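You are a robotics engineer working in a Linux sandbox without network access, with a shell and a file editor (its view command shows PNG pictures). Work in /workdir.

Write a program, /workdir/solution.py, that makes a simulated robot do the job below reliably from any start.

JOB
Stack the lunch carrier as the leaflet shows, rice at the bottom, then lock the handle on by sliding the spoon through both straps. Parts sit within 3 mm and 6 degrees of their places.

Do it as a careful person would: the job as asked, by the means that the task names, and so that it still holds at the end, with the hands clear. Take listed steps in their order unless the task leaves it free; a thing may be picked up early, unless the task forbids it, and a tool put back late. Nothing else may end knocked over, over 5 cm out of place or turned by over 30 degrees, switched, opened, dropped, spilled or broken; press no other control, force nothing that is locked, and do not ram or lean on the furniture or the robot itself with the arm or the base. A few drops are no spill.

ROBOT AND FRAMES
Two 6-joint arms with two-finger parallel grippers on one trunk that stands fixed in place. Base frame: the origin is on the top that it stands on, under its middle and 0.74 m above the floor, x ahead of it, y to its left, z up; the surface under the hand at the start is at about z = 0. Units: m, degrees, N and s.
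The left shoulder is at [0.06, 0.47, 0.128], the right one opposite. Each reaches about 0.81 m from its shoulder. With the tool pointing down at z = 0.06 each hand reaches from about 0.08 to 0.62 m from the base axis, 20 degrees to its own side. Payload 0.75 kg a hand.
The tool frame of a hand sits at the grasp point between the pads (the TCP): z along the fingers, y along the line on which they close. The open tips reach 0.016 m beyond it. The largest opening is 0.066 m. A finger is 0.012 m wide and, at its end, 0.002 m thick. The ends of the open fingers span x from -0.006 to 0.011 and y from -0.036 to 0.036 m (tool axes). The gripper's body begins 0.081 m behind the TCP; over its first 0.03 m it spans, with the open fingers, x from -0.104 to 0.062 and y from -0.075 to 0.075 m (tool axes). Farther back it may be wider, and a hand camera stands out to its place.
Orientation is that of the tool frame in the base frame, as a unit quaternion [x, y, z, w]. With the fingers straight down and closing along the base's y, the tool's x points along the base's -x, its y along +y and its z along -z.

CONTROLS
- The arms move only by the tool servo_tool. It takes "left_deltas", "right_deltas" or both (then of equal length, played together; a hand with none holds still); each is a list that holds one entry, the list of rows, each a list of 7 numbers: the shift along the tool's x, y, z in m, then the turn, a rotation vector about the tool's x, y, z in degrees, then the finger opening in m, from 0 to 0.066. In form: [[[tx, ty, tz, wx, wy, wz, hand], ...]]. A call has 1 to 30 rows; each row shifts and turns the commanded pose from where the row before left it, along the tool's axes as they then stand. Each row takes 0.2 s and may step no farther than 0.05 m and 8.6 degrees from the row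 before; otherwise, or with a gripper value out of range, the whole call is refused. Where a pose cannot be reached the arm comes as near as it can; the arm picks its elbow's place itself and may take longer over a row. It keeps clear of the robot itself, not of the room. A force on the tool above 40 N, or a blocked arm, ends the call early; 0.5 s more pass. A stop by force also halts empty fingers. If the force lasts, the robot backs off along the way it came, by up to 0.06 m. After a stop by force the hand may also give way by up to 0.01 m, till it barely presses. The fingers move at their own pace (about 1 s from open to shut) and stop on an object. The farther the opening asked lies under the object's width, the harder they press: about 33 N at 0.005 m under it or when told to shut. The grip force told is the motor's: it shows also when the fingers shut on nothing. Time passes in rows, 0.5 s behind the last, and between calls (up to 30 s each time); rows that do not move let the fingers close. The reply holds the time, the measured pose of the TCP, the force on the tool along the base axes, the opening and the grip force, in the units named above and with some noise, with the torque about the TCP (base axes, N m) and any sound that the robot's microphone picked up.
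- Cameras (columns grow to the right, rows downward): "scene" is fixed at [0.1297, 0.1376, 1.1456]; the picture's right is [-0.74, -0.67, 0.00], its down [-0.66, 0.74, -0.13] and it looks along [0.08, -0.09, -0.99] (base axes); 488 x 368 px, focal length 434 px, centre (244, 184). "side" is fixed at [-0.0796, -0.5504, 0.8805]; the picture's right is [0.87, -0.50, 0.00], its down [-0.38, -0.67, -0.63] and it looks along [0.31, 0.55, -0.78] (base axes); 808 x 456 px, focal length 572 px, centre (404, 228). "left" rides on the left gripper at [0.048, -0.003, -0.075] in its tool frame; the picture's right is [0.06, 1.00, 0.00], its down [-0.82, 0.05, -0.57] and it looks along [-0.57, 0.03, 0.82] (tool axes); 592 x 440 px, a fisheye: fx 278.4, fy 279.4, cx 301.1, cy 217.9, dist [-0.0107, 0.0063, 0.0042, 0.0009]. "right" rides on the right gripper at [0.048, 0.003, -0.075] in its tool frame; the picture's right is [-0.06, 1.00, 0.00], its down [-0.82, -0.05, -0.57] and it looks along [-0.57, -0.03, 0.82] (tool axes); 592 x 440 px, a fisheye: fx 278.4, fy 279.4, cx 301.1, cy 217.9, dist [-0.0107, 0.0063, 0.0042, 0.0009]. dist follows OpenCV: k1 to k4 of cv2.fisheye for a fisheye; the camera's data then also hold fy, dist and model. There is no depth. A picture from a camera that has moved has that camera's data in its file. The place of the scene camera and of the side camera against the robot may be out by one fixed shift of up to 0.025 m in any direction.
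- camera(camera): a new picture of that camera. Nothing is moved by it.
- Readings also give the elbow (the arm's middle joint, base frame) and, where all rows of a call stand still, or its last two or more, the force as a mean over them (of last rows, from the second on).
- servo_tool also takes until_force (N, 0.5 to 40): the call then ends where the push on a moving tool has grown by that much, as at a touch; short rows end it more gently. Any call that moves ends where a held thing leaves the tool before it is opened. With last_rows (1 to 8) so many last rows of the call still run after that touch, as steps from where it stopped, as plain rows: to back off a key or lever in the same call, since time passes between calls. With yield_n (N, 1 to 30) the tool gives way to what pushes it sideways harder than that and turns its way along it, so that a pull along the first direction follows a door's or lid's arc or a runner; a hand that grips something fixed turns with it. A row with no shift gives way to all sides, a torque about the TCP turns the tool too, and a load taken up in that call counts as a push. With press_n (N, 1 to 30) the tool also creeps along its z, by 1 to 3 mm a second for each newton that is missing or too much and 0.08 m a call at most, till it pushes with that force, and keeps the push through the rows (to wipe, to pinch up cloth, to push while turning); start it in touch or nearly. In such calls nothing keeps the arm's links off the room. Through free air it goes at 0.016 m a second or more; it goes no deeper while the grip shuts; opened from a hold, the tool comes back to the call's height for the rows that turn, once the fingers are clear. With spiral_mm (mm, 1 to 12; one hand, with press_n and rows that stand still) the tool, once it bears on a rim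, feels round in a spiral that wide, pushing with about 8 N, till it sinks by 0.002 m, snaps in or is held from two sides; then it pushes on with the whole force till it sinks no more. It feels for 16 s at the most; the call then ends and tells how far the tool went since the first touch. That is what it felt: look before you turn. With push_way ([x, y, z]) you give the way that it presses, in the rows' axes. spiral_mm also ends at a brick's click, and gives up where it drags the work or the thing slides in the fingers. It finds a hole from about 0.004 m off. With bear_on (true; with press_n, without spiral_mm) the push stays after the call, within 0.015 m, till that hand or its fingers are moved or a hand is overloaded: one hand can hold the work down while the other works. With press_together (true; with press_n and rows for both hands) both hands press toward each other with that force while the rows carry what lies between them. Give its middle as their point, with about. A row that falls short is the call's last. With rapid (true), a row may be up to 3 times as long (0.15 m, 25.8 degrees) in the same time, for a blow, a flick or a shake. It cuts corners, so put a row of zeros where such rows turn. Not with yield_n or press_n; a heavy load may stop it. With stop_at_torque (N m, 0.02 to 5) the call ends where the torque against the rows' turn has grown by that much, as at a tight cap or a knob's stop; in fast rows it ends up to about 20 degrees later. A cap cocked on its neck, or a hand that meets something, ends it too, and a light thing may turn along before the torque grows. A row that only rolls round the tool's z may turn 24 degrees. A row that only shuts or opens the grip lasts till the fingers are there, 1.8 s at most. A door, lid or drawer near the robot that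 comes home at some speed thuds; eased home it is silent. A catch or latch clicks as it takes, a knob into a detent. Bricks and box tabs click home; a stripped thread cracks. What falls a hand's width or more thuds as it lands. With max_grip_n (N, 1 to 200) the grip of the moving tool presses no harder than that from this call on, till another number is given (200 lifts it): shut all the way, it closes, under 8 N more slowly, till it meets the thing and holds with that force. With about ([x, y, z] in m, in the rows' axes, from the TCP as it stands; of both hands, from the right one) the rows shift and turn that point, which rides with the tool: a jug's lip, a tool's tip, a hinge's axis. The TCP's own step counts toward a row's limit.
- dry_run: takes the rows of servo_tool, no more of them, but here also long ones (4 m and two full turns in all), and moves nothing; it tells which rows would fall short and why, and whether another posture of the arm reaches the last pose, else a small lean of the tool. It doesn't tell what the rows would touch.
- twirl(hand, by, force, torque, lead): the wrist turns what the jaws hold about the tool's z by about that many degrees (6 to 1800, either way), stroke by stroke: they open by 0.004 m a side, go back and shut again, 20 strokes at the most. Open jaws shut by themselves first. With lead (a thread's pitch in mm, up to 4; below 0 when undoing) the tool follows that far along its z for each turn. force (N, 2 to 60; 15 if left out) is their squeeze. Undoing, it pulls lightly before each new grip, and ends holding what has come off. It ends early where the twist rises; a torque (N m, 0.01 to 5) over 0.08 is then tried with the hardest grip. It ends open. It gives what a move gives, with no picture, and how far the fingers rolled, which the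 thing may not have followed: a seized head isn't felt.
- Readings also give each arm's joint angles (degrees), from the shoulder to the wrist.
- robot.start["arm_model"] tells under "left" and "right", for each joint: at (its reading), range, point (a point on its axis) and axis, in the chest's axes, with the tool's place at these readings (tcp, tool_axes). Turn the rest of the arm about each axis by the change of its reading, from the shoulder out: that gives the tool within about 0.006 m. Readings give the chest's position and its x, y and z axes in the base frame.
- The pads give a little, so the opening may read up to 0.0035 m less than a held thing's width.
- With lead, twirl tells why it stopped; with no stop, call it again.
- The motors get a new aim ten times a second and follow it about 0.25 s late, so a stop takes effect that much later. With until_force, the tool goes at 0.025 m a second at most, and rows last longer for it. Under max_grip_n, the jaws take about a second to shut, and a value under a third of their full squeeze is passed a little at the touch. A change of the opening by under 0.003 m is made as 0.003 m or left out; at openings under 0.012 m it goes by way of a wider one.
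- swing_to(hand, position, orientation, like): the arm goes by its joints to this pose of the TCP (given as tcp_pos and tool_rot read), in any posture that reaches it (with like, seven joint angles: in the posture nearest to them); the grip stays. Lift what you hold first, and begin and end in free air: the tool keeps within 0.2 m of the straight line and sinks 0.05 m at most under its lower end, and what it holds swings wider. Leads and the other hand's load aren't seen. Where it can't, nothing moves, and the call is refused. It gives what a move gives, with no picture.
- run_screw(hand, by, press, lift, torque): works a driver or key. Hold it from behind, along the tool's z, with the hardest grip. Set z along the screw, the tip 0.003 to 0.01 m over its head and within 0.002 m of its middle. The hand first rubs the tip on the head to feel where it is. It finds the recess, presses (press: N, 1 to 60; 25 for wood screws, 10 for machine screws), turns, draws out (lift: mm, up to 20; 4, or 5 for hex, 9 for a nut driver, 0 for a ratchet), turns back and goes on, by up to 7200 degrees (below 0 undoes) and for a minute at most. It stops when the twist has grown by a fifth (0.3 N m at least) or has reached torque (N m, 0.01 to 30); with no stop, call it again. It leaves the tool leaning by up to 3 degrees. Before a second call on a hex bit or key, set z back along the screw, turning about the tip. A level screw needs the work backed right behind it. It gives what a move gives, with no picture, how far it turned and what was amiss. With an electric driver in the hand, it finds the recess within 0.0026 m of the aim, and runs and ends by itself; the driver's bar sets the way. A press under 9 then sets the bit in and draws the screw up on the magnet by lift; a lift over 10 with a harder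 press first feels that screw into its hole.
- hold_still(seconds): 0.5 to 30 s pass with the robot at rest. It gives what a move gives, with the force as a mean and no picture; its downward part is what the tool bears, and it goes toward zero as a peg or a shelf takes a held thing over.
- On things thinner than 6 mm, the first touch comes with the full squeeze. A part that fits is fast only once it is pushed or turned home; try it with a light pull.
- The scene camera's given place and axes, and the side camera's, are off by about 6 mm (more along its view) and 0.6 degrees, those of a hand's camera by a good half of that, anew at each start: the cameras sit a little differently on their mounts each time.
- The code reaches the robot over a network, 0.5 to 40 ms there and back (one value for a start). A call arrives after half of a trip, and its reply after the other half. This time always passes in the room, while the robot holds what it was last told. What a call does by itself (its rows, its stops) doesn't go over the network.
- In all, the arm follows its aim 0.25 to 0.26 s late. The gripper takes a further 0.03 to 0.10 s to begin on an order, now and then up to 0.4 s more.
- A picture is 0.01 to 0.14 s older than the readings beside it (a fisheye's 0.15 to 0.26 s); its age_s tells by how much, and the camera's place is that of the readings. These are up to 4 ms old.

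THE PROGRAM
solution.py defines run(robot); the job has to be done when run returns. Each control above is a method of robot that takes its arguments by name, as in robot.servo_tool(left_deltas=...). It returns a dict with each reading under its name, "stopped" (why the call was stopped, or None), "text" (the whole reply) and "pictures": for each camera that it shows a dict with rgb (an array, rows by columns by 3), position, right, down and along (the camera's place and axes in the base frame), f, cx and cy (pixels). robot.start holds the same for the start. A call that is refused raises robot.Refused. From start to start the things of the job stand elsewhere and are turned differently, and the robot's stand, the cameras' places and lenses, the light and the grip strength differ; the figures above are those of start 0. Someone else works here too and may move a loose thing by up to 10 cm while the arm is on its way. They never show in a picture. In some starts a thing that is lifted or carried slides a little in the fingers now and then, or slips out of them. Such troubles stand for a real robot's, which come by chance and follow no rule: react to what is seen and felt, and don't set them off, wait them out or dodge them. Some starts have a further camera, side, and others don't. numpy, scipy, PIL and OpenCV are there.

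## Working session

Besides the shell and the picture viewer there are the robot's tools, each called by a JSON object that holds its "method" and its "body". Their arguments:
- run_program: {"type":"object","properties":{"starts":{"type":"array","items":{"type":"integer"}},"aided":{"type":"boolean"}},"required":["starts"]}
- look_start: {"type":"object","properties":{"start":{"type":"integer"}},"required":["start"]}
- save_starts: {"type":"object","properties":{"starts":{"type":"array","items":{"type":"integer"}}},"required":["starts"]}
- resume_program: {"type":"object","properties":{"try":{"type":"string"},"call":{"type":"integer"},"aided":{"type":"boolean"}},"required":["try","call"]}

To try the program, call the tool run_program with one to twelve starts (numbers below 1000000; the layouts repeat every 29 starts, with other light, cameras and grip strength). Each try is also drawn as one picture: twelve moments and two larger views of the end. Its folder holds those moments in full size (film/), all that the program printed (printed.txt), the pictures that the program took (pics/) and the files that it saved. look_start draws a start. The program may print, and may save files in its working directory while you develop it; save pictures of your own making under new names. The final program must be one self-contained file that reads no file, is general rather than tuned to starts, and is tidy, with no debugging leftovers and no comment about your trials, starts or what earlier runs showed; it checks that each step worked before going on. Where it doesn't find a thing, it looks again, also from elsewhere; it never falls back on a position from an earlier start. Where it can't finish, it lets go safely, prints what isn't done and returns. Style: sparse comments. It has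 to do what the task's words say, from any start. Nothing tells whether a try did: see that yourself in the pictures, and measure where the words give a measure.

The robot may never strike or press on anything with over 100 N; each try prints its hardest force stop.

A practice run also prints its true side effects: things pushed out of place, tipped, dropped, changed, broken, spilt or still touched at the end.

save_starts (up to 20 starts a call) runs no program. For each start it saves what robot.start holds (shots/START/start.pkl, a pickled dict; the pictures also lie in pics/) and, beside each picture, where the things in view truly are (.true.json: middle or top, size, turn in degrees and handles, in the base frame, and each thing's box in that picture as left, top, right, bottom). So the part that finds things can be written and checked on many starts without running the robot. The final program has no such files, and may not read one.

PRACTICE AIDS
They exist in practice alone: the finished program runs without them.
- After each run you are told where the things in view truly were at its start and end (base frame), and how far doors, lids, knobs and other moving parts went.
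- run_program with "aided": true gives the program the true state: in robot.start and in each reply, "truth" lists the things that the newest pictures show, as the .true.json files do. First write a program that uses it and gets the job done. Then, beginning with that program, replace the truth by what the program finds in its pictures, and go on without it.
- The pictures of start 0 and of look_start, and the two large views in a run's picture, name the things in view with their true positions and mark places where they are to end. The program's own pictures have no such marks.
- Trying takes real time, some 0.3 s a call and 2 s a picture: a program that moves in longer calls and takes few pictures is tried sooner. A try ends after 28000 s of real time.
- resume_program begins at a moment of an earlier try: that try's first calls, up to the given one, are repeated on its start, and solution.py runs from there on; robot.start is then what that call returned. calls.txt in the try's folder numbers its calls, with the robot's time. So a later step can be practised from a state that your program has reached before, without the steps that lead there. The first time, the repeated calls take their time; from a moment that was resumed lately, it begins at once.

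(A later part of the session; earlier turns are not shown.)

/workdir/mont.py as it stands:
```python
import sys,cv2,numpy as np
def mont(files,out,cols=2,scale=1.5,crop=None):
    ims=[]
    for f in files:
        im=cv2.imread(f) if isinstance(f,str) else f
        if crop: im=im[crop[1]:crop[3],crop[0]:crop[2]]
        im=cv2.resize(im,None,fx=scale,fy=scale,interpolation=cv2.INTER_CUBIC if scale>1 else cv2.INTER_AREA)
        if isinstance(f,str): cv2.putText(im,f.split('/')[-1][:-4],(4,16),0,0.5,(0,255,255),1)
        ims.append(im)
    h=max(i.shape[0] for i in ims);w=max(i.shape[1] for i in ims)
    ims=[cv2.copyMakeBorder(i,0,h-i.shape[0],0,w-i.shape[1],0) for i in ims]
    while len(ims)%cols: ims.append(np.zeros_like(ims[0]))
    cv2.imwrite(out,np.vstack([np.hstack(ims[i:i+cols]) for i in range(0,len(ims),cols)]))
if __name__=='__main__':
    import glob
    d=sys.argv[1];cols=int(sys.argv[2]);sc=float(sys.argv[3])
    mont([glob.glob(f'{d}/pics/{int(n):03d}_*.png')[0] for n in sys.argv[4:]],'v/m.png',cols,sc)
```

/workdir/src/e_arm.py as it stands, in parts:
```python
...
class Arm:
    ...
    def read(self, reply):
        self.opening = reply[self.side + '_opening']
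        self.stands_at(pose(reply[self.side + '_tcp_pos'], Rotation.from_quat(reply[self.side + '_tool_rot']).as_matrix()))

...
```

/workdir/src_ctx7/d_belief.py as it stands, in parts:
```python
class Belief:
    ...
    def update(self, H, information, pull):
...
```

{"method": "run_program", "body": {"starts": [2943,2944,2947,2948,2949,2950,2951,2952,2953,2954,2955,2956]}}

```text
start 2943: the program ran to its end; ended at 901 s after 480 calls; force stops 0; side effects: none; picture: runs/033_start2943/film.png
truly, at the start (base frame, m): carrier frame middle [0.272, 0.084, 0.124], turned 111.0 degrees; rice tier middle [0.417, 0.265, 0.031], turned -90.0 degrees; sambar tier middle [0.283, -0.088, 0.031], turned -94.0 degrees; kootu tier middle [0.239, 0.505, 0.03], turned 24.0 degrees; beans tier middle [0.196, 0.263, 0.029], turned 89.0 degrees; beetroot tier middle [0.463, 0.434, 0.031], turned 65.0 degrees; carrier lid middle [0.24, -0.251, 0.02], turned 56.0 degrees; carrier handle middle [0.394, -0.106, 0.037], turned -94.0 degrees; locking spoon middle [0.455, -0.218, 0.019], turned -94.0 degrees; lunch carrier leaflet middle [0.625, 0.097, 0.133], turned -86.0 degrees; draining board middle [0.349, -0.173, 0.01], turned -94.0 degrees; draining board middle [0.345, 0.345, 0.004], turned -90.0 degrees
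truly, at the end (base frame, m): carrier frame middle [0.28, 0.069, 0.124], turned 68.0 degrees; rice tier middle [0.28, 0.068, 0.027], turned -112.0 degrees; sambar tier middle [0.28, 0.067, 0.067], turned 68.0 degrees; kootu tier middle [0.281, 0.067, 0.107], turned 68.0 degrees; beans tier middle [0.28, 0.068, 0.147], turned -112.0 degrees; beetroot tier middle [0.279, 0.068, 0.187], turned -112.0 degrees; carrier lid middle [0.279, 0.069, 0.216], turned 124.0 degrees; carrier handle middle [0.28, 0.068, 0.258], turned -112.0 degrees; locking spoon middle [0.272, 0.047, 0.231], turned -112.0 degrees; draining board middle [0.345, 0.345, 0.004], turned -90.0 degrees; draining board middle [0.349, -0.173, 0.01], turned -94.0 degrees; lunch carrier leaflet middle [0.625, 0.097, 0.133], turned -86.0 degrees
the carrier is stacked and locked

start 2944: the program ran to its end; ended at 954 s after 525 calls; force stops 0; side effects: none; picture: runs/033_start2944/film.png
truly, at the start (base frame, m): carrier frame middle [0.251, 0.074, 0.124], turned 24.0 degrees; rice tier middle [0.412, 0.242, 0.031], turned -105.0 degrees; sambar tier middle [0.225, -0.143, 0.031], turned -178.0 degrees; kootu tier middle [0.309, 0.511, 0.03], turned -6.0 degrees; beans tier middle [0.26, 0.272, 0.031], turned -92.0 degrees; beetroot tier middle [0.481, 0.469, 0.03], turned -87.0 degrees; carrier lid middle [0.357, -0.345, 0.02], turned 8.0 degrees; carrier handle middle [0.369, -0.12, 0.037], turned -82.0 degrees; locking spoon middle [0.452, -0.216, 0.019], turned -82.0 degrees; draining board middle [0.34, -0.195, 0.01], turned -82.0 degrees; lunch carrier leaflet middle [0.639, 0.102, 0.133], turned -91.0 degrees; draining board middle [0.334, 0.35, 0.004], turned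 -92.0 degrees
truly, at the end (base frame, m): carrier frame middle [0.29, 0.035, 0.124], turned 67.0 degrees; rice tier middle [0.29, 0.034, 0.027], turned 66.0 degrees; sambar tier middle [0.291, 0.035, 0.067], turned -113.0 degrees; kootu tier middle [0.29, 0.034, 0.107], turned 67.0 degrees; beans tier middle [0.29, 0.034, 0.147], turned 67.0 degrees; beetroot tier middle [0.291, 0.035, 0.187], turned -113.0 degrees; carrier lid middle [0.292, 0.035, 0.216], turned 29.0 degrees; carrier handle middle [0.29, 0.035, 0.258], turned -113.0 degrees; locking spoon middle [0.282, 0.015, 0.231], turned -113.0 degrees; draining board middle [0.334, 0.35, 0.004], turned -92.0 degrees; draining board middle [0.34, -0.195, 0.01], turned -82.0 degrees; lunch carrier leaflet middle [0.639, 0.102, 0.133], turned -91.0 degrees
the carrier is stacked and locked

start 2947: the program ran to its end; ended at 824 s after 434 calls; force stops 0; side effects: none; picture: runs/033_start2947/film.png
truly, at the start (base frame, m): carrier frame middle [0.333, 0.097, 0.124], turned -72.0 degrees; rice tier middle [0.412, 0.276, 0.031], turned -87.0 degrees; sambar tier middle [0.222, -0.1, 0.031], turned -6.0 degrees; kootu tier middle [0.285, 0.452, 0.031], turned -125.0 degrees; beans tier middle [0.23, 0.269, 0.031], turned 120.0 degrees; beetroot tier middle [0.476, 0.499, 0.029], turned 154.0 degrees; carrier lid middle [0.265, -0.338, 0.02], turned -16.0 degrees; carrier handle middle [0.361, -0.072, 0.037], turned 98.0 degrees; locking spoon middle [0.449, -0.228, 0.019], turned -88.0 degrees; draining board middle [0.34, -0.194, 0.01], turned -88.0 degrees; lunch carrier leaflet middle [0.615, 0.158, 0.133], turned -84.0 degrees; draining board middle [0.336, 0.352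, 0.004], turned -87.0 degrees
truly, at the end (base frame, m): carrier frame middle [0.27, 0.044, 0.124], turned -113.0 degrees; rice tier middle [0.271, 0.044, 0.027], turned -113.0 degrees; sambar tier middle [0.27, 0.044, 0.067], turned -113.0 degrees; kootu tier middle [0.271, 0.044, 0.107], turned -113.0 degrees; beans tier middle [0.27, 0.044, 0.147], turned -113.0 degrees; beetroot tier middle [0.269, 0.044, 0.187], turned 67.0 degrees; carrier lid middle [0.27, 0.044, 0.216], turned 95.0 degrees; carrier handle middle [0.271, 0.045, 0.258], turned 67.0 degrees; locking spoon middle [0.261, 0.024, 0.231], turned -113.0 degrees; draining board middle [0.336, 0.352, 0.004], turned -87.0 degrees; draining board middle [0.34, -0.194, 0.01], turned -88.0 degrees; lunch carrier leaflet middle [0.615, 0.158, 0.133], turned -84.0 degrees
the carrier is stacked and locked

start 2948: the program ran to its end; ended at 844 s after 459 calls; force stops 0; side effects: none; picture: runs/033_start2948/film.png
truly, at the start (base frame, m): carrier frame middle [0.247, 0.076, 0.124], turned 98.0 degrees; rice tier middle [0.407, 0.255, 0.031], turned -90.0 degrees; sambar tier middle [0.206, -0.079, 0.03], turned 179.0 degrees; kootu tier middle [0.26, 0.444, 0.031], turned -44.0 degrees; beans tier middle [0.236, 0.246, 0.031], turned 58.0 degrees; beetroot tier middle [0.476, 0.482, 0.03], turned 37.0 degrees; carrier lid middle [0.26, -0.314, 0.02], turned 93.0 degrees; carrier handle middle [0.385, -0.115, 0.037], turned -90.0 degrees; locking spoon middle [0.453, -0.222, 0.019], turned -90.0 degrees; lunch carrier leaflet middle [0.614, 0.119, 0.133], turned -94.0 degrees; draining board middle [0.345, -0.185, 0.01], turned -90.0 degrees; draining board middle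 [0.335, 0.335, 0.004], turned -90.0 degrees
truly, at the end (base frame, m): carrier frame middle [0.282, 0.052, 0.124], turned 67.0 degrees; rice tier middle [0.283, 0.051, 0.027], turned -113.0 degrees; sambar tier middle [0.282, 0.05, 0.067], turned -114.0 degrees; kootu tier middle [0.283, 0.051, 0.107], turned 66.0 degrees; beans tier middle [0.282, 0.051, 0.147], turned 67.0 degrees; beetroot tier middle [0.283, 0.051, 0.187], turned -113.0 degrees; carrier lid middle [0.283, 0.05, 0.216], turned 41.0 degrees; carrier handle middle [0.282, 0.052, 0.258], turned -113.0 degrees; locking spoon middle [0.272, 0.031, 0.231], turned -113.0 degrees; draining board middle [0.335, 0.335, 0.004], turned -90.0 degrees; draining board middle [0.345, -0.185, 0.01], turned -90.0 degrees; lunch carrier leaflet middle [0.614, 0.119, 0.133], turned -94.0 degrees
the carrier is stacked and locked

start 2949: the program ran to its end; ended at 923 s after 511 calls; force stops 0; side effects: none; picture: runs/033_start2949/film.png
truly, at the start (base frame, m): carrier frame middle [0.31, 0.08, 0.124], turned -90.0 degrees; rice tier middle [0.417, 0.265, 0.031], turned -90.0 degrees; sambar tier middle [0.207, -0.093, 0.031], turned 4.0 degrees; kootu tier middle [0.236, 0.465, 0.031], turned -108.0 degrees; beans tier middle [0.179, 0.229, 0.027], turned -100.0 degrees; beetroot tier middle [0.423, 0.498, 0.031], turned -103.0 degrees; carrier lid middle [0.251, -0.284, 0.02], turned 9.0 degrees; carrier handle middle [0.376, -0.093, 0.037], turned -91.0 degrees; locking spoon middle [0.443, -0.201, 0.019], turned -91.0 degrees; draining board middle [0.335, -0.162, 0.01], turned -91.0 degrees; lunch carrier leaflet middle [0.631, 0.161, 0.133], turned -89.0 degrees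; draining board middle [0.345, 0.345, 0.004], turned -90.0 degrees
truly, at the end (base frame, m): carrier frame middle [0.292, 0.071, 0.124], turned -116.0 degrees; rice tier middle [0.292, 0.07, 0.027], turned -115.0 degrees; sambar tier middle [0.292, 0.07, 0.067], turned 64.0 degrees; kootu tier middle [0.292, 0.07, 0.107], turned 63.0 degrees; beans tier middle [0.293, 0.07, 0.147], turned 64.0 degrees; beetroot tier middle [0.293, 0.071, 0.187], turned 64.0 degrees; carrier lid middle [0.294, 0.071, 0.216], turned 120.0 degrees; carrier handle middle [0.292, 0.073, 0.258], turned -116.0 degrees; locking spoon middle [0.283, 0.052, 0.231], turned -116.0 degrees; draining board middle [0.345, 0.345, 0.004], turned -90.0 degrees; draining board middle [0.335, -0.162, 0.01], turned -91.0 degrees; lunch carrier leaflet middle [0.631, 0.161, 0.133], turned -89.0 degrees
the beans is caught on its way in
the carrier is stacked and locked

start 2950: the program ran to its end; ended at 1020 s after 553 calls; force stops 0; side effects: none; picture: runs/033_start2950/film.png
truly, at the start (base frame, m): carrier frame middle [0.377, 0.071, 0.124], turned -6.0 degrees; rice tier middle [0.426, 0.285, 0.031], turned 179.0 degrees; sambar tier middle [0.202, -0.068, 0.03], turned -30.0 degrees; kootu tier middle [0.225, 0.423, 0.031], turned -67.0 degrees; beans tier middle [0.198, 0.202, 0.029], turned -153.0 degrees; beetroot tier middle [0.407, 0.504, 0.029], turned 56.0 degrees; carrier lid middle [0.332, -0.351, 0.019], turned -23.0 degrees; carrier handle middle [0.385, -0.115, 0.037], turned -90.0 degrees; locking spoon middle [0.453, -0.223, 0.019], turned -90.0 degrees; lunch carrier leaflet middle [0.621, 0.117, 0.133], turned -91.0 degrees; draining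 board middle [0.349, 0.342, 0.004], turned -92.0 degrees; draining board middle [0.345, -0.185, 0.01], turned -90.0 degrees
truly, at the end (base frame, m): carrier frame middle [0.28, 0.046, 0.124], turned 67.0 degrees; rice tier middle [0.28, 0.045, 0.027], turned -113.0 degrees; sambar tier middle [0.28, 0.044, 0.067], turned -113.0 degrees; kootu tier middle [0.28, 0.045, 0.107], turned -113.0 degrees; beans tier middle [0.28, 0.044, 0.147], turned 67.0 degrees; beetroot tier middle [0.28, 0.045, 0.187], turned 67.0 degrees; carrier lid middle [0.28, 0.046, 0.216], turned -169.0 degrees; carrier handle middle [0.28, 0.046, 0.258], turned -113.0 degrees; locking spoon middle [0.271, 0.025, 0.231], turned -113.0 degrees; draining board middle [0.349, 0.342, 0.004], turned -92.0 degrees; draining board middle [0.345, -0.185, 0.01], turned -90.0 degrees; lunch carrier leaflet middle [0.621, 0.117, 0.133], turned -91.0 degrees
the left arm stopped in row 9 (left hand): the held thing left the tool; the commanded pose is now the measured one
the beans is not seen in the fingers
the left arm stopped in row 1 (left hand): the held thing left the tool; the commanded pose is now the measured one
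the carrier is stacked and locked

start 2951: the program ran to its end; ended at 938 s after 507 calls; force stops 0; side effects: none; picture: runs/033_start2951/film.png
truly, at the start (base frame, m): carrier frame middle [0.247, 0.084, 0.124], turned 133.0 degrees; rice tier middle [0.416, 0.274, 0.031], turned -93.0 degrees; sambar tier middle [0.231, -0.1, 0.031], turned -101.0 degrees; kootu tier middle [0.254, 0.465, 0.031], turned 87.0 degrees; beans tier middle [0.285, 0.292, 0.031], turned 96.0 degrees; beetroot tier middle [0.361, 0.455, 0.031], turned 54.0 degrees; carrier lid middle [0.334, -0.312, 0.02], turned 174.0 degrees; carrier handle middle [0.385, -0.111, 0.037], turned -89.0 degrees; locking spoon middle [0.454, -0.218, 0.019], turned -89.0 degrees; draining board middle [0.346, -0.182, 0.01], turned -89.0 degrees; lunch carrier leaflet middle [0.621, 0.066, 0.133], turned -91.0 degrees; draining board middle [0.349, 0.358, 0.004], turned -93.0 degrees
truly, at the end (base frame, m): carrier frame middle [0.287, 0.06, 0.124], turned 67.0 degrees; rice tier middle [0.287, 0.059, 0.027], turned 67.0 degrees; sambar tier middle [0.287, 0.058, 0.067], turned -113.0 degrees; kootu tier middle [0.288, 0.059, 0.107], turned 67.0 degrees; beans tier middle [0.287, 0.058, 0.147], turned 67.0 degrees; beetroot tier middle [0.286, 0.059, 0.187], turned 67.0 degrees; carrier lid middle [0.285, 0.059, 0.216], turned 47.0 degrees; carrier handle middle [0.286, 0.058, 0.258], turned -113.0 degrees; locking spoon middle [0.276, 0.038, 0.231], turned -113.0 degrees; draining board middle [0.349, 0.358, 0.004], turned -93.0 degrees; draining board middle [0.346, -0.182, 0.01], turned -89.0 degrees; lunch carrier leaflet middle [0.621, 0.066, 0.133],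 turned -91.0 degrees
the handle is not where it was
the carrier is stacked and locked

start 2952: the program ran to its end; ended at 961 s after 524 calls; force stops 0; side effects: none; picture: runs/033_start2952/film.png
truly, at the start (base frame, m): carrier frame middle [0.31, 0.08, 0.124], turned -90.0 degrees; rice tier middle [0.373, 0.245, 0.031], turned 90.0 degrees; sambar tier middle [0.247, -0.082, 0.031], turned 148.0 degrees; kootu tier middle [0.222, 0.446, 0.031], turned 82.0 degrees; beans tier middle [0.202, 0.244, 0.03], turned 69.0 degrees; beetroot tier middle [0.444, 0.497, 0.031], turned 139.0 degrees; carrier lid middle [0.32, -0.269, 0.02], turned -8.0 degrees; carrier handle middle [0.393, -0.12, 0.037], turned -91.0 degrees; locking spoon middle [0.459, -0.229, 0.019], turned -91.0 degrees; lunch carrier leaflet middle [0.615, 0.047, 0.133], turned -88.0 degrees; draining board middle [0.352, -0.189, 0.01], turned -91.0 degrees; draining board middle [0.345, 0.345, 0.004], turned -90.0 degrees
truly, at the end (base frame, m): carrier frame middle [0.283, 0.052, 0.124], turned -114.0 degrees; rice tier middle [0.283, 0.051, 0.027], turned 66.0 degrees; sambar tier middle [0.284, 0.05, 0.067], turned -114.0 degrees; kootu tier middle [0.283, 0.051, 0.107], turned -113.0 degrees; beans tier middle [0.284, 0.051, 0.147], turned -114.0 degrees; beetroot tier middle [0.283, 0.052, 0.187], turned 67.0 degrees; carrier lid middle [0.282, 0.052, 0.216], turned 105.0 degrees; carrier handle middle [0.284, 0.053, 0.258], turned -113.0 degrees; locking spoon middle [0.274, 0.031, 0.231], turned -113.0 degrees; draining board middle [0.345, 0.345, 0.004], turned -90.0 degrees; draining board middle [0.352, -0.189, 0.01], turned -91.0 degrees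; lunch carrier leaflet middle [0.615, 0.047, 0.133], turned -88.0 degrees
the left arm stopped in row 8 (left hand): the held thing left the tool; the commanded pose is now the measured one
the left arm stopped in row 6 (left hand): the held thing left the tool; the commanded pose is now the measured one
the carrier is stacked and locked

start 2953: the simulator could not run this start; take another

start 2954: the program ran to its end; ended at 914 s after 496 calls; force stops 0; side effects: none; picture: runs/033_start2954/film.png
truly, at the start (base frame, m): carrier frame middle [0.326, 0.087, 0.124], turned 176.0 degrees; rice tier middle [0.426, 0.254, 0.031], turned -31.0 degrees; sambar tier middle [0.27, -0.108, 0.031], turned -88.0 degrees; kootu tier middle [0.225, 0.453, 0.031], turned 110.0 degrees; beans tier middle [0.23, 0.274, 0.031], turned -1.0 degrees; beetroot tier middle [0.474, 0.509, 0.029], turned -60.0 degrees; carrier lid middle [0.289, -0.331, 0.02], turned -82.0 degrees; carrier handle middle [0.383, -0.113, 0.037], turned -88.0 degrees; locking spoon middle [0.455, -0.218, 0.019], turned -88.0 degrees; lunch carrier leaflet middle [0.635, 0.069, 0.133], turned -89.0 degrees; draining board middle [0.345, -0.185, 0.01], turned -88.0 degrees; draining board middle [0.345, 0.345, 0.004], turned -90.0 degrees
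truly, at the end (base frame, m): carrier frame middle [0.27, 0.044, 0.124], turned -113.0 degrees; rice tier middle [0.27, 0.043, 0.027], turned 67.0 degrees; sambar tier middle [0.27, 0.042, 0.067], turned 67.0 degrees; kootu tier middle [0.27, 0.042, 0.107], turned -113.0 degrees; beans tier middle [0.27, 0.043, 0.147], turned 67.0 degrees; beetroot tier middle [0.27, 0.044, 0.187], turned 67.0 degrees; carrier lid middle [0.27, 0.045, 0.216], turned 163.0 degrees; carrier handle middle [0.269, 0.043, 0.258], turned -113.0 degrees; locking spoon middle [0.259, 0.022, 0.231], turned -113.0 degrees; draining board middle [0.345, 0.345, 0.004], turned -90.0 degrees; draining board middle [0.345, -0.185, 0.01], turned -88.0 degrees; lunch carrier leaflet middle [0.635, 0.069, 0.133], turned -89.0 degrees
the sambar is not where it was
the carrier is stacked and locked

start 2955: the program ran to its end; ended at 917 s after 471 calls; force stops 0; side effects: none; picture: runs/033_start2955/film.png
truly, at the start (base frame, m): carrier frame middle [0.299, 0.091, 0.124], turned 128.0 degrees; rice tier middle [0.398, 0.295, 0.031], turned -102.0 degrees; sambar tier middle [0.235, -0.093, 0.031], turned -38.0 degrees; kootu tier middle [0.261, 0.478, 0.031], turned -3.0 degrees; beans tier middle [0.257, 0.325, 0.031], turned -102.0 degrees; beetroot tier middle [0.48, 0.423, 0.031], turned 169.0 degrees; carrier lid middle [0.235, -0.289, 0.02], turned -75.0 degrees; carrier handle middle [0.394, -0.109, 0.037], turned -94.0 degrees; locking spoon middle [0.455, -0.221, 0.019], turned -94.0 degrees; draining board middle [0.35, -0.176, 0.01], turned -94.0 degrees; draining board middle [0.344, 0.388, 0.004], turned -102.0 degrees; lunch carrier leaflet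 middle [0.631, 0.003, 0.133], turned -91.0 degrees
truly, at the end (base frame, m): carrier frame middle [0.283, 0.07, 0.124], turned 65.0 degrees; rice tier middle [0.283, 0.07, 0.027], turned 65.0 degrees; sambar tier middle [0.283, 0.069, 0.067], turned 65.0 degrees; kootu tier middle [0.283, 0.068, 0.107], turned 65.0 degrees; beans tier middle [0.283, 0.069, 0.147], turned -115.0 degrees; beetroot tier middle [0.283, 0.069, 0.187], turned 65.0 degrees; carrier lid middle [0.282, 0.069, 0.216], turned 67.0 degrees; carrier handle middle [0.283, 0.07, 0.258], turned -115.0 degrees; locking spoon middle [0.272, 0.051, 0.231], turned -115.0 degrees; draining board middle [0.344, 0.388, 0.004], turned -102.0 degrees; draining board middle [0.35, -0.176, 0.01], turned -94.0 degrees
the rice is caught on its way in
the handle is not where it was
the carrier is stacked and locked

start 2956: the program ran to its end; ended at 1069 s after 584 calls; force stops 0; side effects: none; picture: runs/033_start2956/film.png
truly, at the start (base frame, m): carrier frame middle [0.336, 0.068, 0.124], turned 81.0 degrees; rice tier middle [0.427, 0.27, 0.031], turned 97.0 degrees; sambar tier middle [0.238, -0.117, 0.031], turned -167.0 degrees; kootu tier middle [0.244, 0.467, 0.031], turned 96.0 degrees; beans tier middle [0.25, 0.296, 0.031], turned -97.0 degrees; beetroot tier middle [0.464, 0.485, 0.031], turned -154.0 degrees; carrier lid middle [0.346, -0.269, 0.02], turned 80.0 degrees; carrier handle middle [0.385, -0.115, 0.037], turned -90.0 degrees; locking spoon middle [0.453, -0.223, 0.019], turned -90.0 degrees; draining board middle [0.345, -0.185, 0.01], turned -90.0 degrees; lunch carrier leaflet middle [0.624, 0.09, 0.133], turned -86.0 degrees; draining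 board middle [0.332, 0.367, 0.004], turned -97.0 degrees
truly, at the end (base frame, m): carrier frame middle [0.28, 0.055, 0.124], turned 68.0 degrees; rice tier middle [0.28, 0.055, 0.027], turned -112.0 degrees; sambar tier middle [0.28, 0.055, 0.067], turned -113.0 degrees; kootu tier middle [0.281, 0.054, 0.107], turned -113.0 degrees; beans tier middle [0.281, 0.055, 0.147], turned 68.0 degrees; beetroot tier middle [0.282, 0.055, 0.187], turned 68.0 degrees; carrier lid middle [0.281, 0.056, 0.216], turned 150.0 degrees; carrier handle middle [0.281, 0.056, 0.258], turned -113.0 degrees; locking spoon middle [0.272, 0.034, 0.231], turned -112.0 degrees; draining board middle [0.332, 0.367, 0.004], turned -97.0 degrees; draining board middle [0.345, -0.185, 0.01], turned -90.0 degrees; lunch carrier leaflet middle [0.624, 0.09, 0.133], turned -86.0 degrees
the spoon has turned in the fingers
the spoon has turned in the fingers
the spoon has turned in the fingers
the carrier is stacked and locked
```

```bash
cd /workdir && cat t41.py | head -30; cat t44.py; ls runs/033_start2956 | head; cat runs/033_start2956/printed.txt; tail -5 runs/033_start2956/calls.txt | cut -c1-300
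```

```text
import numpy as np
D={
2921:"284 57 124 67;284 56 27 67;284 55 67 -114;284 55 107 66;284 55 147 -113;284 56 187 -114;284 57 216 89;284 57 258 -114;275 38 231 -113",
2922:"287 59 124 68;287 58 27 68;288 59 67 -112;288 58 107 68;287 58 147 -112;287 58 187 67;288 58 216 2;287 58 258 -112;278 37 231 -112",
2923:"284 53 124 -113;284 53 27 67;285 53 67 -113;285 52 107 -113;284 52 147 -113;283 53 187 -113;283 53 216 -135;284 54 258 -113;274 33 231 -113",
2924:"285 60 124 67;285 59 27 -113;286 59 67 -113;286 58 107 67;285 59 147 67;285 58 187 -113;286 58 216 48;286 61 258 -113;277 40 231 -113",
2925:"273 44 124 -113;273 43 27 67;274 43 67 67;274 43 107 -113;273 42 147 -113;272 43 187 -113;272 44 216 -138;273 43 258 -113;264 22 231 -113",
2926:"283 70 124 71;284 69 27 71;284 69 67 -109;284 68 107 70;284 69 147 70;284 69 187 -110;282 69 216 147;283 70 258 -110;275 49 231 -109",
2927:"281 52 124 68;281 51 27 -113;282 51 67 68;282 51 107 -112;282 52 147 -112;282 51 187 67;282 52 216 -9;282 53 258 -113;274 33 231 -112",
2928:"283 51 124 -112;284 50 27 68;284 51 67 68;284 50 107 68;284 50 147 -112;284 50 187 -112;283 51 216 86;284 52 258 -112;276 29 231 -112",
2929:"275 53 124 -113;276 53 27 67;276 53 67 -113;276 53 107 67;275 53 147 67;276 54 187 -113;275 55 216 -136;276 54 258 -113;266 33 231 -113",
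2933:"278 51 124 -113;279 51 27 -113;279 50 67 -113;279 50 107 67;279 51 147 -113;278 51 187 -113;279 50 216 -125;278 51 258 -113;269 30 231 -113",
2945:"239 99 124 73;239 98 27 -107;240 98 67 -107;240 98 107 73;241 98 147 -107;241 99 187 -107;241 98 216 -45;239 100 258 -107;232 79 231 -107",
2946:"274 48 124 68;275 48 27 -113;275 47 67 68;274 47 107 67;274 47 147 -112;274 48 187 67;275 48 216 1;274 48 258 -113;266 28 231 -112"}
for n,s in D.items():
    a=np.array([list(map(float,r.split())) for r in s.split(';')]); f=a[0]; yaw=np.radians(f[3]%180); u=np.array([np.cos(yaw),np.sin(yaw)])
    off=np.linalg.norm(a[1:8,:2]-f[:2],axis=1); sp=np.linalg.norm(a[8,:2]-(f[:2]-22.4*u))
    turn=np.abs((a[[1,2,3,4,5,7,8],3]-f[3]+90)%180-90)
    print(n,'max off %.1f mm, spoon %.1f mm, max turn %.0f deg'%(off.max(),sp,turn.max()), 'z ok',(a[1:,2]==[27,67,107,147,187,216,258,231]).all())
from dev import *
M=pickle.load(open(f'runs/{sys.argv[1]}/moves.pkl','rb')); sh=np.array([.06,-.47,.128])
for m in M:
    if int(sys.argv[2])<=m['n']<=int(sys.argv[3]): print(m['n'],'goal',(links(sh,m['goal'])[-1][:3,3]*1000).round(),'got',(links(sh,m['q'])[-1][:3,3]*1000).round(),'F',m['force'])
calls.txt
film
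film.png
pics
printed.txt
solution.py
the spoon has turned in the fingers
the spoon has turned in the fingers
the spoon has turned in the fingers
the carrier is stacked and locked
580 1060.2 s servo_tool
581 1060.2 s camera
582 1060.3 s camera
583 1065.5 s servo_tool
584 1069.0 s servo_tool
```

View /workdir/runs/033_start2956/film.png

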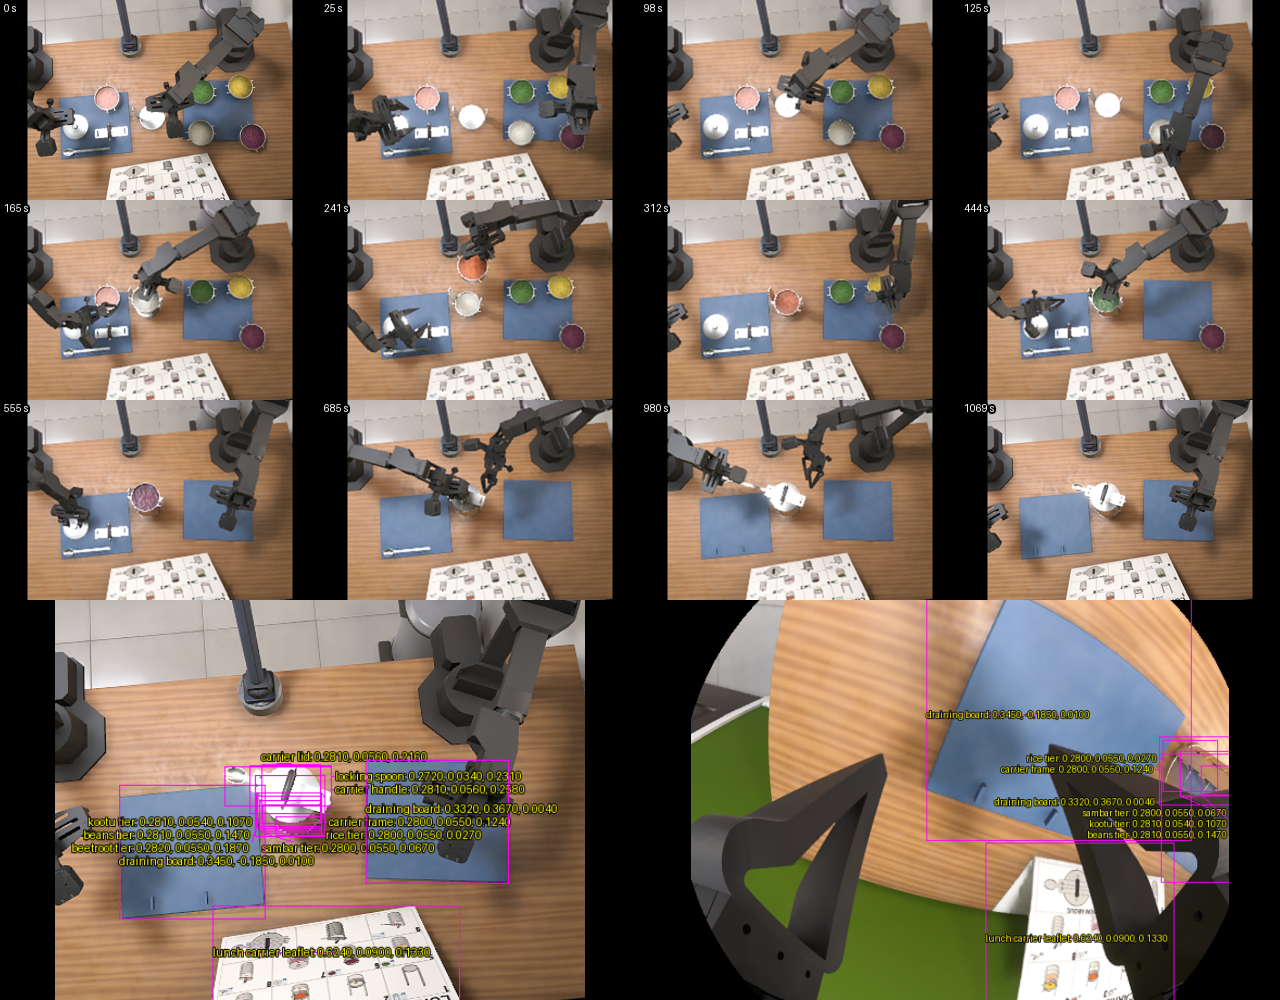

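```bash
cd /workdir && cat > t45.py <<'E'
import numpy as np
D={
2943:"280 69 124 68;280 68 27 -112;280 67 67 68;281 67 107 68;280 68 147 -112;279 68 187 -112;279 69 216 124;280 68 258 -112;272 47 231 -112",
2944:"290 35 124 67;290 34 27 66;291 35 67 -113;290 34 107 67;290 34 147 67;291 35 187 -113;292 35 216 29;290 35 258 -113;282 15 231 -113",
2947:"270 44 124 -113;271 44 27 -113;270 44 67 -113;271 44 107 -113;270 44 147 -113;269 44 187 67;270 44 216 95;271 45 258 67;261 24 231 -113",
2948:"282 52 124 67;283 51 27 -113;282 50 67 -114;283 51 107 66;282 51 147 67;283 51 187 -113;283 50 216 41;282 52 258 -113;272 31 231 -113",
2949:"292 71 124 -116;292 70 27 -115;292 70 67 64;292 70 107 63;293 70 147 64;293 71 187 64;294 71 216 120;292 73 258 -116;283 52 231 -116",
2950:"280 46 124 67;280 45 27 -113;280 44 67 -113;280 45 107 -113;280 44 147 67;280 45 187 67;280 46 216 -169;280 46 258 -113;271 25 231 -113",
2951:"287 60 124 67;287 59 27 67;287 58 67 -113;288 59 107 67;287 58 147 67;286 59 187 67;285 59 216 47;286 58 258 -113;276 38 231 -113",
2952:"283 52 124 -114;283 51 27 66;284 50 67 -114;283 51 107 -113;284 51 147 -114;283 52 187 67;282 52 216 105;284 53 258 -113;274 31 231 -113",
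2954:"270 44 124 -113;270 43 27 67;270 42 67 67;270 42 107 -113;270 43 147 67;270 44 187 67;270 45 216 163;269 43 258 -113;259 22 231 -113",
2955:"283 70 124 65;283 70 27 65;283 69 67 65;283 68 107 65;283 69 147 -115;283 69 187 65;282 69 216 67;283 70 258 -115;272 51 231 -115",
2956:"280 55 124 68;280 55 27 -112;280 55 67 -113;281 54 107 -113;281 55 147 68;282 55 187 68;281 56 216 150;281 56 258 -113;272 34 231 -112"}
E
sed -n '/^for n,s/,$p' t41.py >> t45.py; python t45.py; ls runs/033_start2956/pics/*right.png | tail -32 | xargs -n1 basename | tr '\n' ' '; awk '$1>=425 && $1<=530 {printf "%s:%s:%s ", $1,$2,substr($4,1,1)}' runs/033_start2956/calls.txt
```

```text
2943 max off 2.2 mm, spoon 1.3 mm, max turn 0 deg z ok True
2944 max off 2.0 mm, spoon 1.0 mm, max turn 1 deg z ok True
2947 max off 1.4 mm, spoon 0.7 mm, max turn 0 deg z ok True
2948 max off 2.2 mm, spoon 1.3 mm, max turn 1 deg z ok True
2949 max off 2.0 mm, spoon 1.4 mm, max turn 1 deg z ok True
2950 max off 2.0 mm, spoon 0.5 mm, max turn 0 deg z ok True
2951 max off 2.2 mm, spoon 2.6 mm, max turn 0 deg z ok True
2952 max off 2.2 mm, spoon 0.5 mm, max turn 1 deg z ok True
2954 max off 2.0 mm, spoon 2.6 mm, max turn 0 deg z ok True
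2955 max off 2.0 mm, spoon 2.0 mm, max turn 0 deg z ok True
2956 max off 2.0 mm, spoon 0.5 mm, max turn 1 deg z ok True
508_right.png 511_right.png 516_right.png 521_right.png 523_right.png 525_right.png 529_right.png 532_right.png 537_right.png 542_right.png 546_right.png 549_right.png 552_right.png 556_right.png 559_right.png 562_right.png 566_right.png 569_right.png 572_right.png 575_right.png 583_right.png 586_right.png 594_right.png 597_right.png 601_right.png 604_right.png 609_right.png 612_right.png 619_right.png 622_right.png 627_right.png 630_right.png 425:816.8:s 426:816.8:c 427:818.6:s 428:821.0:s 429:821.0:c 430:822.8:s 431:824.5:s 432:825.8:s 433:828.2:s 434:828.2:c 435:830.1:s 436:831.0:s 437:831.0:c 438:832.9:s 439:836.1:s 440:837.2:s 441:839.1:s 442:839.1:c 443:843.5:s 444:843.5:c 445:849.7:s 446:850.9:s 447:850.9:c 448:853.2:s 449:853.2:c 450:855.0:s 451:855.1:c 452:873.4:s 453:876.9:s 454:876.9:c 455:878.4:s 456:880.7:s 457:880.7:c 458:882.5:s 459:884.2:s 460:885.5:s 461:887.9:s 462:887.9:c 463:889.4:s 464:890.4:s 465:890.4:c 466:892.0:s 467:895.1:s 468:896.2:s 469:898.2:s 470:898.2:c 471:902.1:s 472:902.1:c 473:909.2:s 474:910.3:s 475:910.3:c 476:912.5:s 477:912.5:c 478:914.3:s 479:914.4:c 480:928.5:s 481:933.2:s 482:933.2:c 483:934.8:s 484:937.1:s 485:937.1:c 486:938.9:s 487:940.6:s 488:941.9:s 489:944.3:s 490:944.3:c 491:949.7:s 492:949.7:c 493:956.9:s 494:958.2:s 495:958.2:c 496:958.2:c 497:960.5:s 498:961.6:s 499:961.6:c 500:961.6:c 501:965.6:s 502:965.6:c 503:965.7:c 504:968.8:s 505:968.8:c 506:968.9:c 507:970.6:s 508:971.7:s 509:971.7:c 510:971.8:c 511:974.5:s 512:974.5:c 513:974.5:c 514:976.7:s 515:976.7:c 516:976.8:c 517:980.2:s 518:980.2:c 519:980.3:c 520:982.3:s 521:982.3:c 522:982.3:c 523:988.1:s 524:988.1:c 525:988.1:c 526:994.0:s 527:994.0:c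 528:994.0:c 529:996.0:s 530:997.1:s 
```

```bash
cd /workdir && cat > t46.py <<'E'
import numpy as np,re
D={}
for f in ('t41.py','t45.py'):
    D.update({int(a):b for a,b in re.findall(r'(\d{4}):"([^"]+)"',open(f).read())})
R=[]
for n,s in D.items():
    a=np.array([list(map(float,r.split())) for r in s.split(';')]); f=a[0]; yaw=np.radians(f[3]%180); u=np.array([np.cos(yaw),np.sin(yaw)]); v=np.array([-u[1],u[0]])
    d=a[1:,:2]-f[:2]; r=np.c_[d@u,d@v]; r[-1,0]+=22.4; R.append(r)
    print(n,'lid',r[5].round(1),'handle',r[6].round(1),'spoon',r[7].round(1))
R=np.array(R); np.set_printoptions(precision=2,suppress=True)
print(np.c_[R.mean(0),R.std(0)])
E
python t46.py; python -c "
from mont import mont
import glob
fs=sorted(glob.glob('runs/033_start2956/pics/*right.png'))
fs=[f for f in fs if 440<=int(f.split('/')[-1][:3])<=530]
print([f[-13:-10] for f in fs])
mont(fs[:30],'v/m.png',6,0.42)
"
```

```text
2921 lid [0. 0.] handle [0. 0.] spoon [1.4 0.9]
2922 lid [-0.6 -1.3] handle [-0.9 -0.4] spoon [-1.4  0.1]
2923 lid [-0.4  0.9] handle [0.9 0.4] spoon [0.1 1.4]
2924 lid [-1.5 -1.7] handle [ 1.3 -0.5] spoon [ 0.9 -0.5]
2925 lid [-0.4  0.9] handle [-0.9 -0.4] spoon [-1.4 -0.3]
2926 lid [-1.3  0.6] handle [0. 0.] spoon [-0.1  0.7]
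2927 lid [ 0.4 -0.9] handle [ 1.3 -0.6] spoon [ 2.2 -0.6]
2928 lid [0. 0.] handle [ 1.3 -0.6] spoon [-0.6 -1.8]
2929 lid [1.8 0.8] handle [ 1.3 -0.5] spoon [0.5 0.5]
2933 lid [-0.5 -1.3] handle [0. 0.] spoon [-0.4  0.1]
2945 lid [-0.4 -2.2] handle [1.  0.3] spoon [1.2 0.8]
2946 lid [ 0.4 -0.9] handle [0. 0.] spoon [ 0.9 -0.1]
2943 lid [-0.4  0.9] handle [-0.9 -0.4] spoon [-1.  -0.8]
2944 lid [ 0.8 -1.8] handle [0. 0.] spoon [ 0.9 -0.5]
2947 lid [0. 0.] handle [ 1.3 -0.5] spoon [0.5 0.5]
2948 lid [-1.5 -1.7] handle [0. 0.] spoon [-0.8  1. ]
2949 lid [ 0.9 -1.8] handle [1.8 0.9] spoon [ 1.4 -0.2]
2950 lid [0. 0.] handle [0. 0.] spoon [-0.4  0.1]
2951 lid [-1.7  1.5] handle [-2.2  0.1] spoon [-2.1  1.5]
2952 lid [-0.4  0.9] handle [ 1.3 -0.5] spoon [-0.4 -0.3]
2954 lid [0.9 0.4] handle [-1.3  0.5] spoon [-2.1  1.5]
2955 lid [-1.3  0.5] handle [0. 0.] spoon [0.5 1.9]
2956 lid [ 1.3 -0.6] handle [ 1.3 -0.6] spoon [-0.1 -0.4]
[[-0.53 -0.55  0.52  0.39]
 [-0.71 -0.91  0.82  0.41]
 [-0.84 -1.05  0.6   0.42]
 [-0.74 -0.73  0.67  0.5 ]
 [-0.39 -0.44  0.75  0.81]
 [-0.16 -0.3   0.9   1.09]
 [ 0.28 -0.12  1.03  0.39]
 [-0.03  0.24  1.12  0.87]]
['442', '446', '451', '458', '463', '465', '467', '471', '474', '479', '482', '487', '492', '494', '496', '500', '503', '508', '511', '516', '521', '523', '525', '529']
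```

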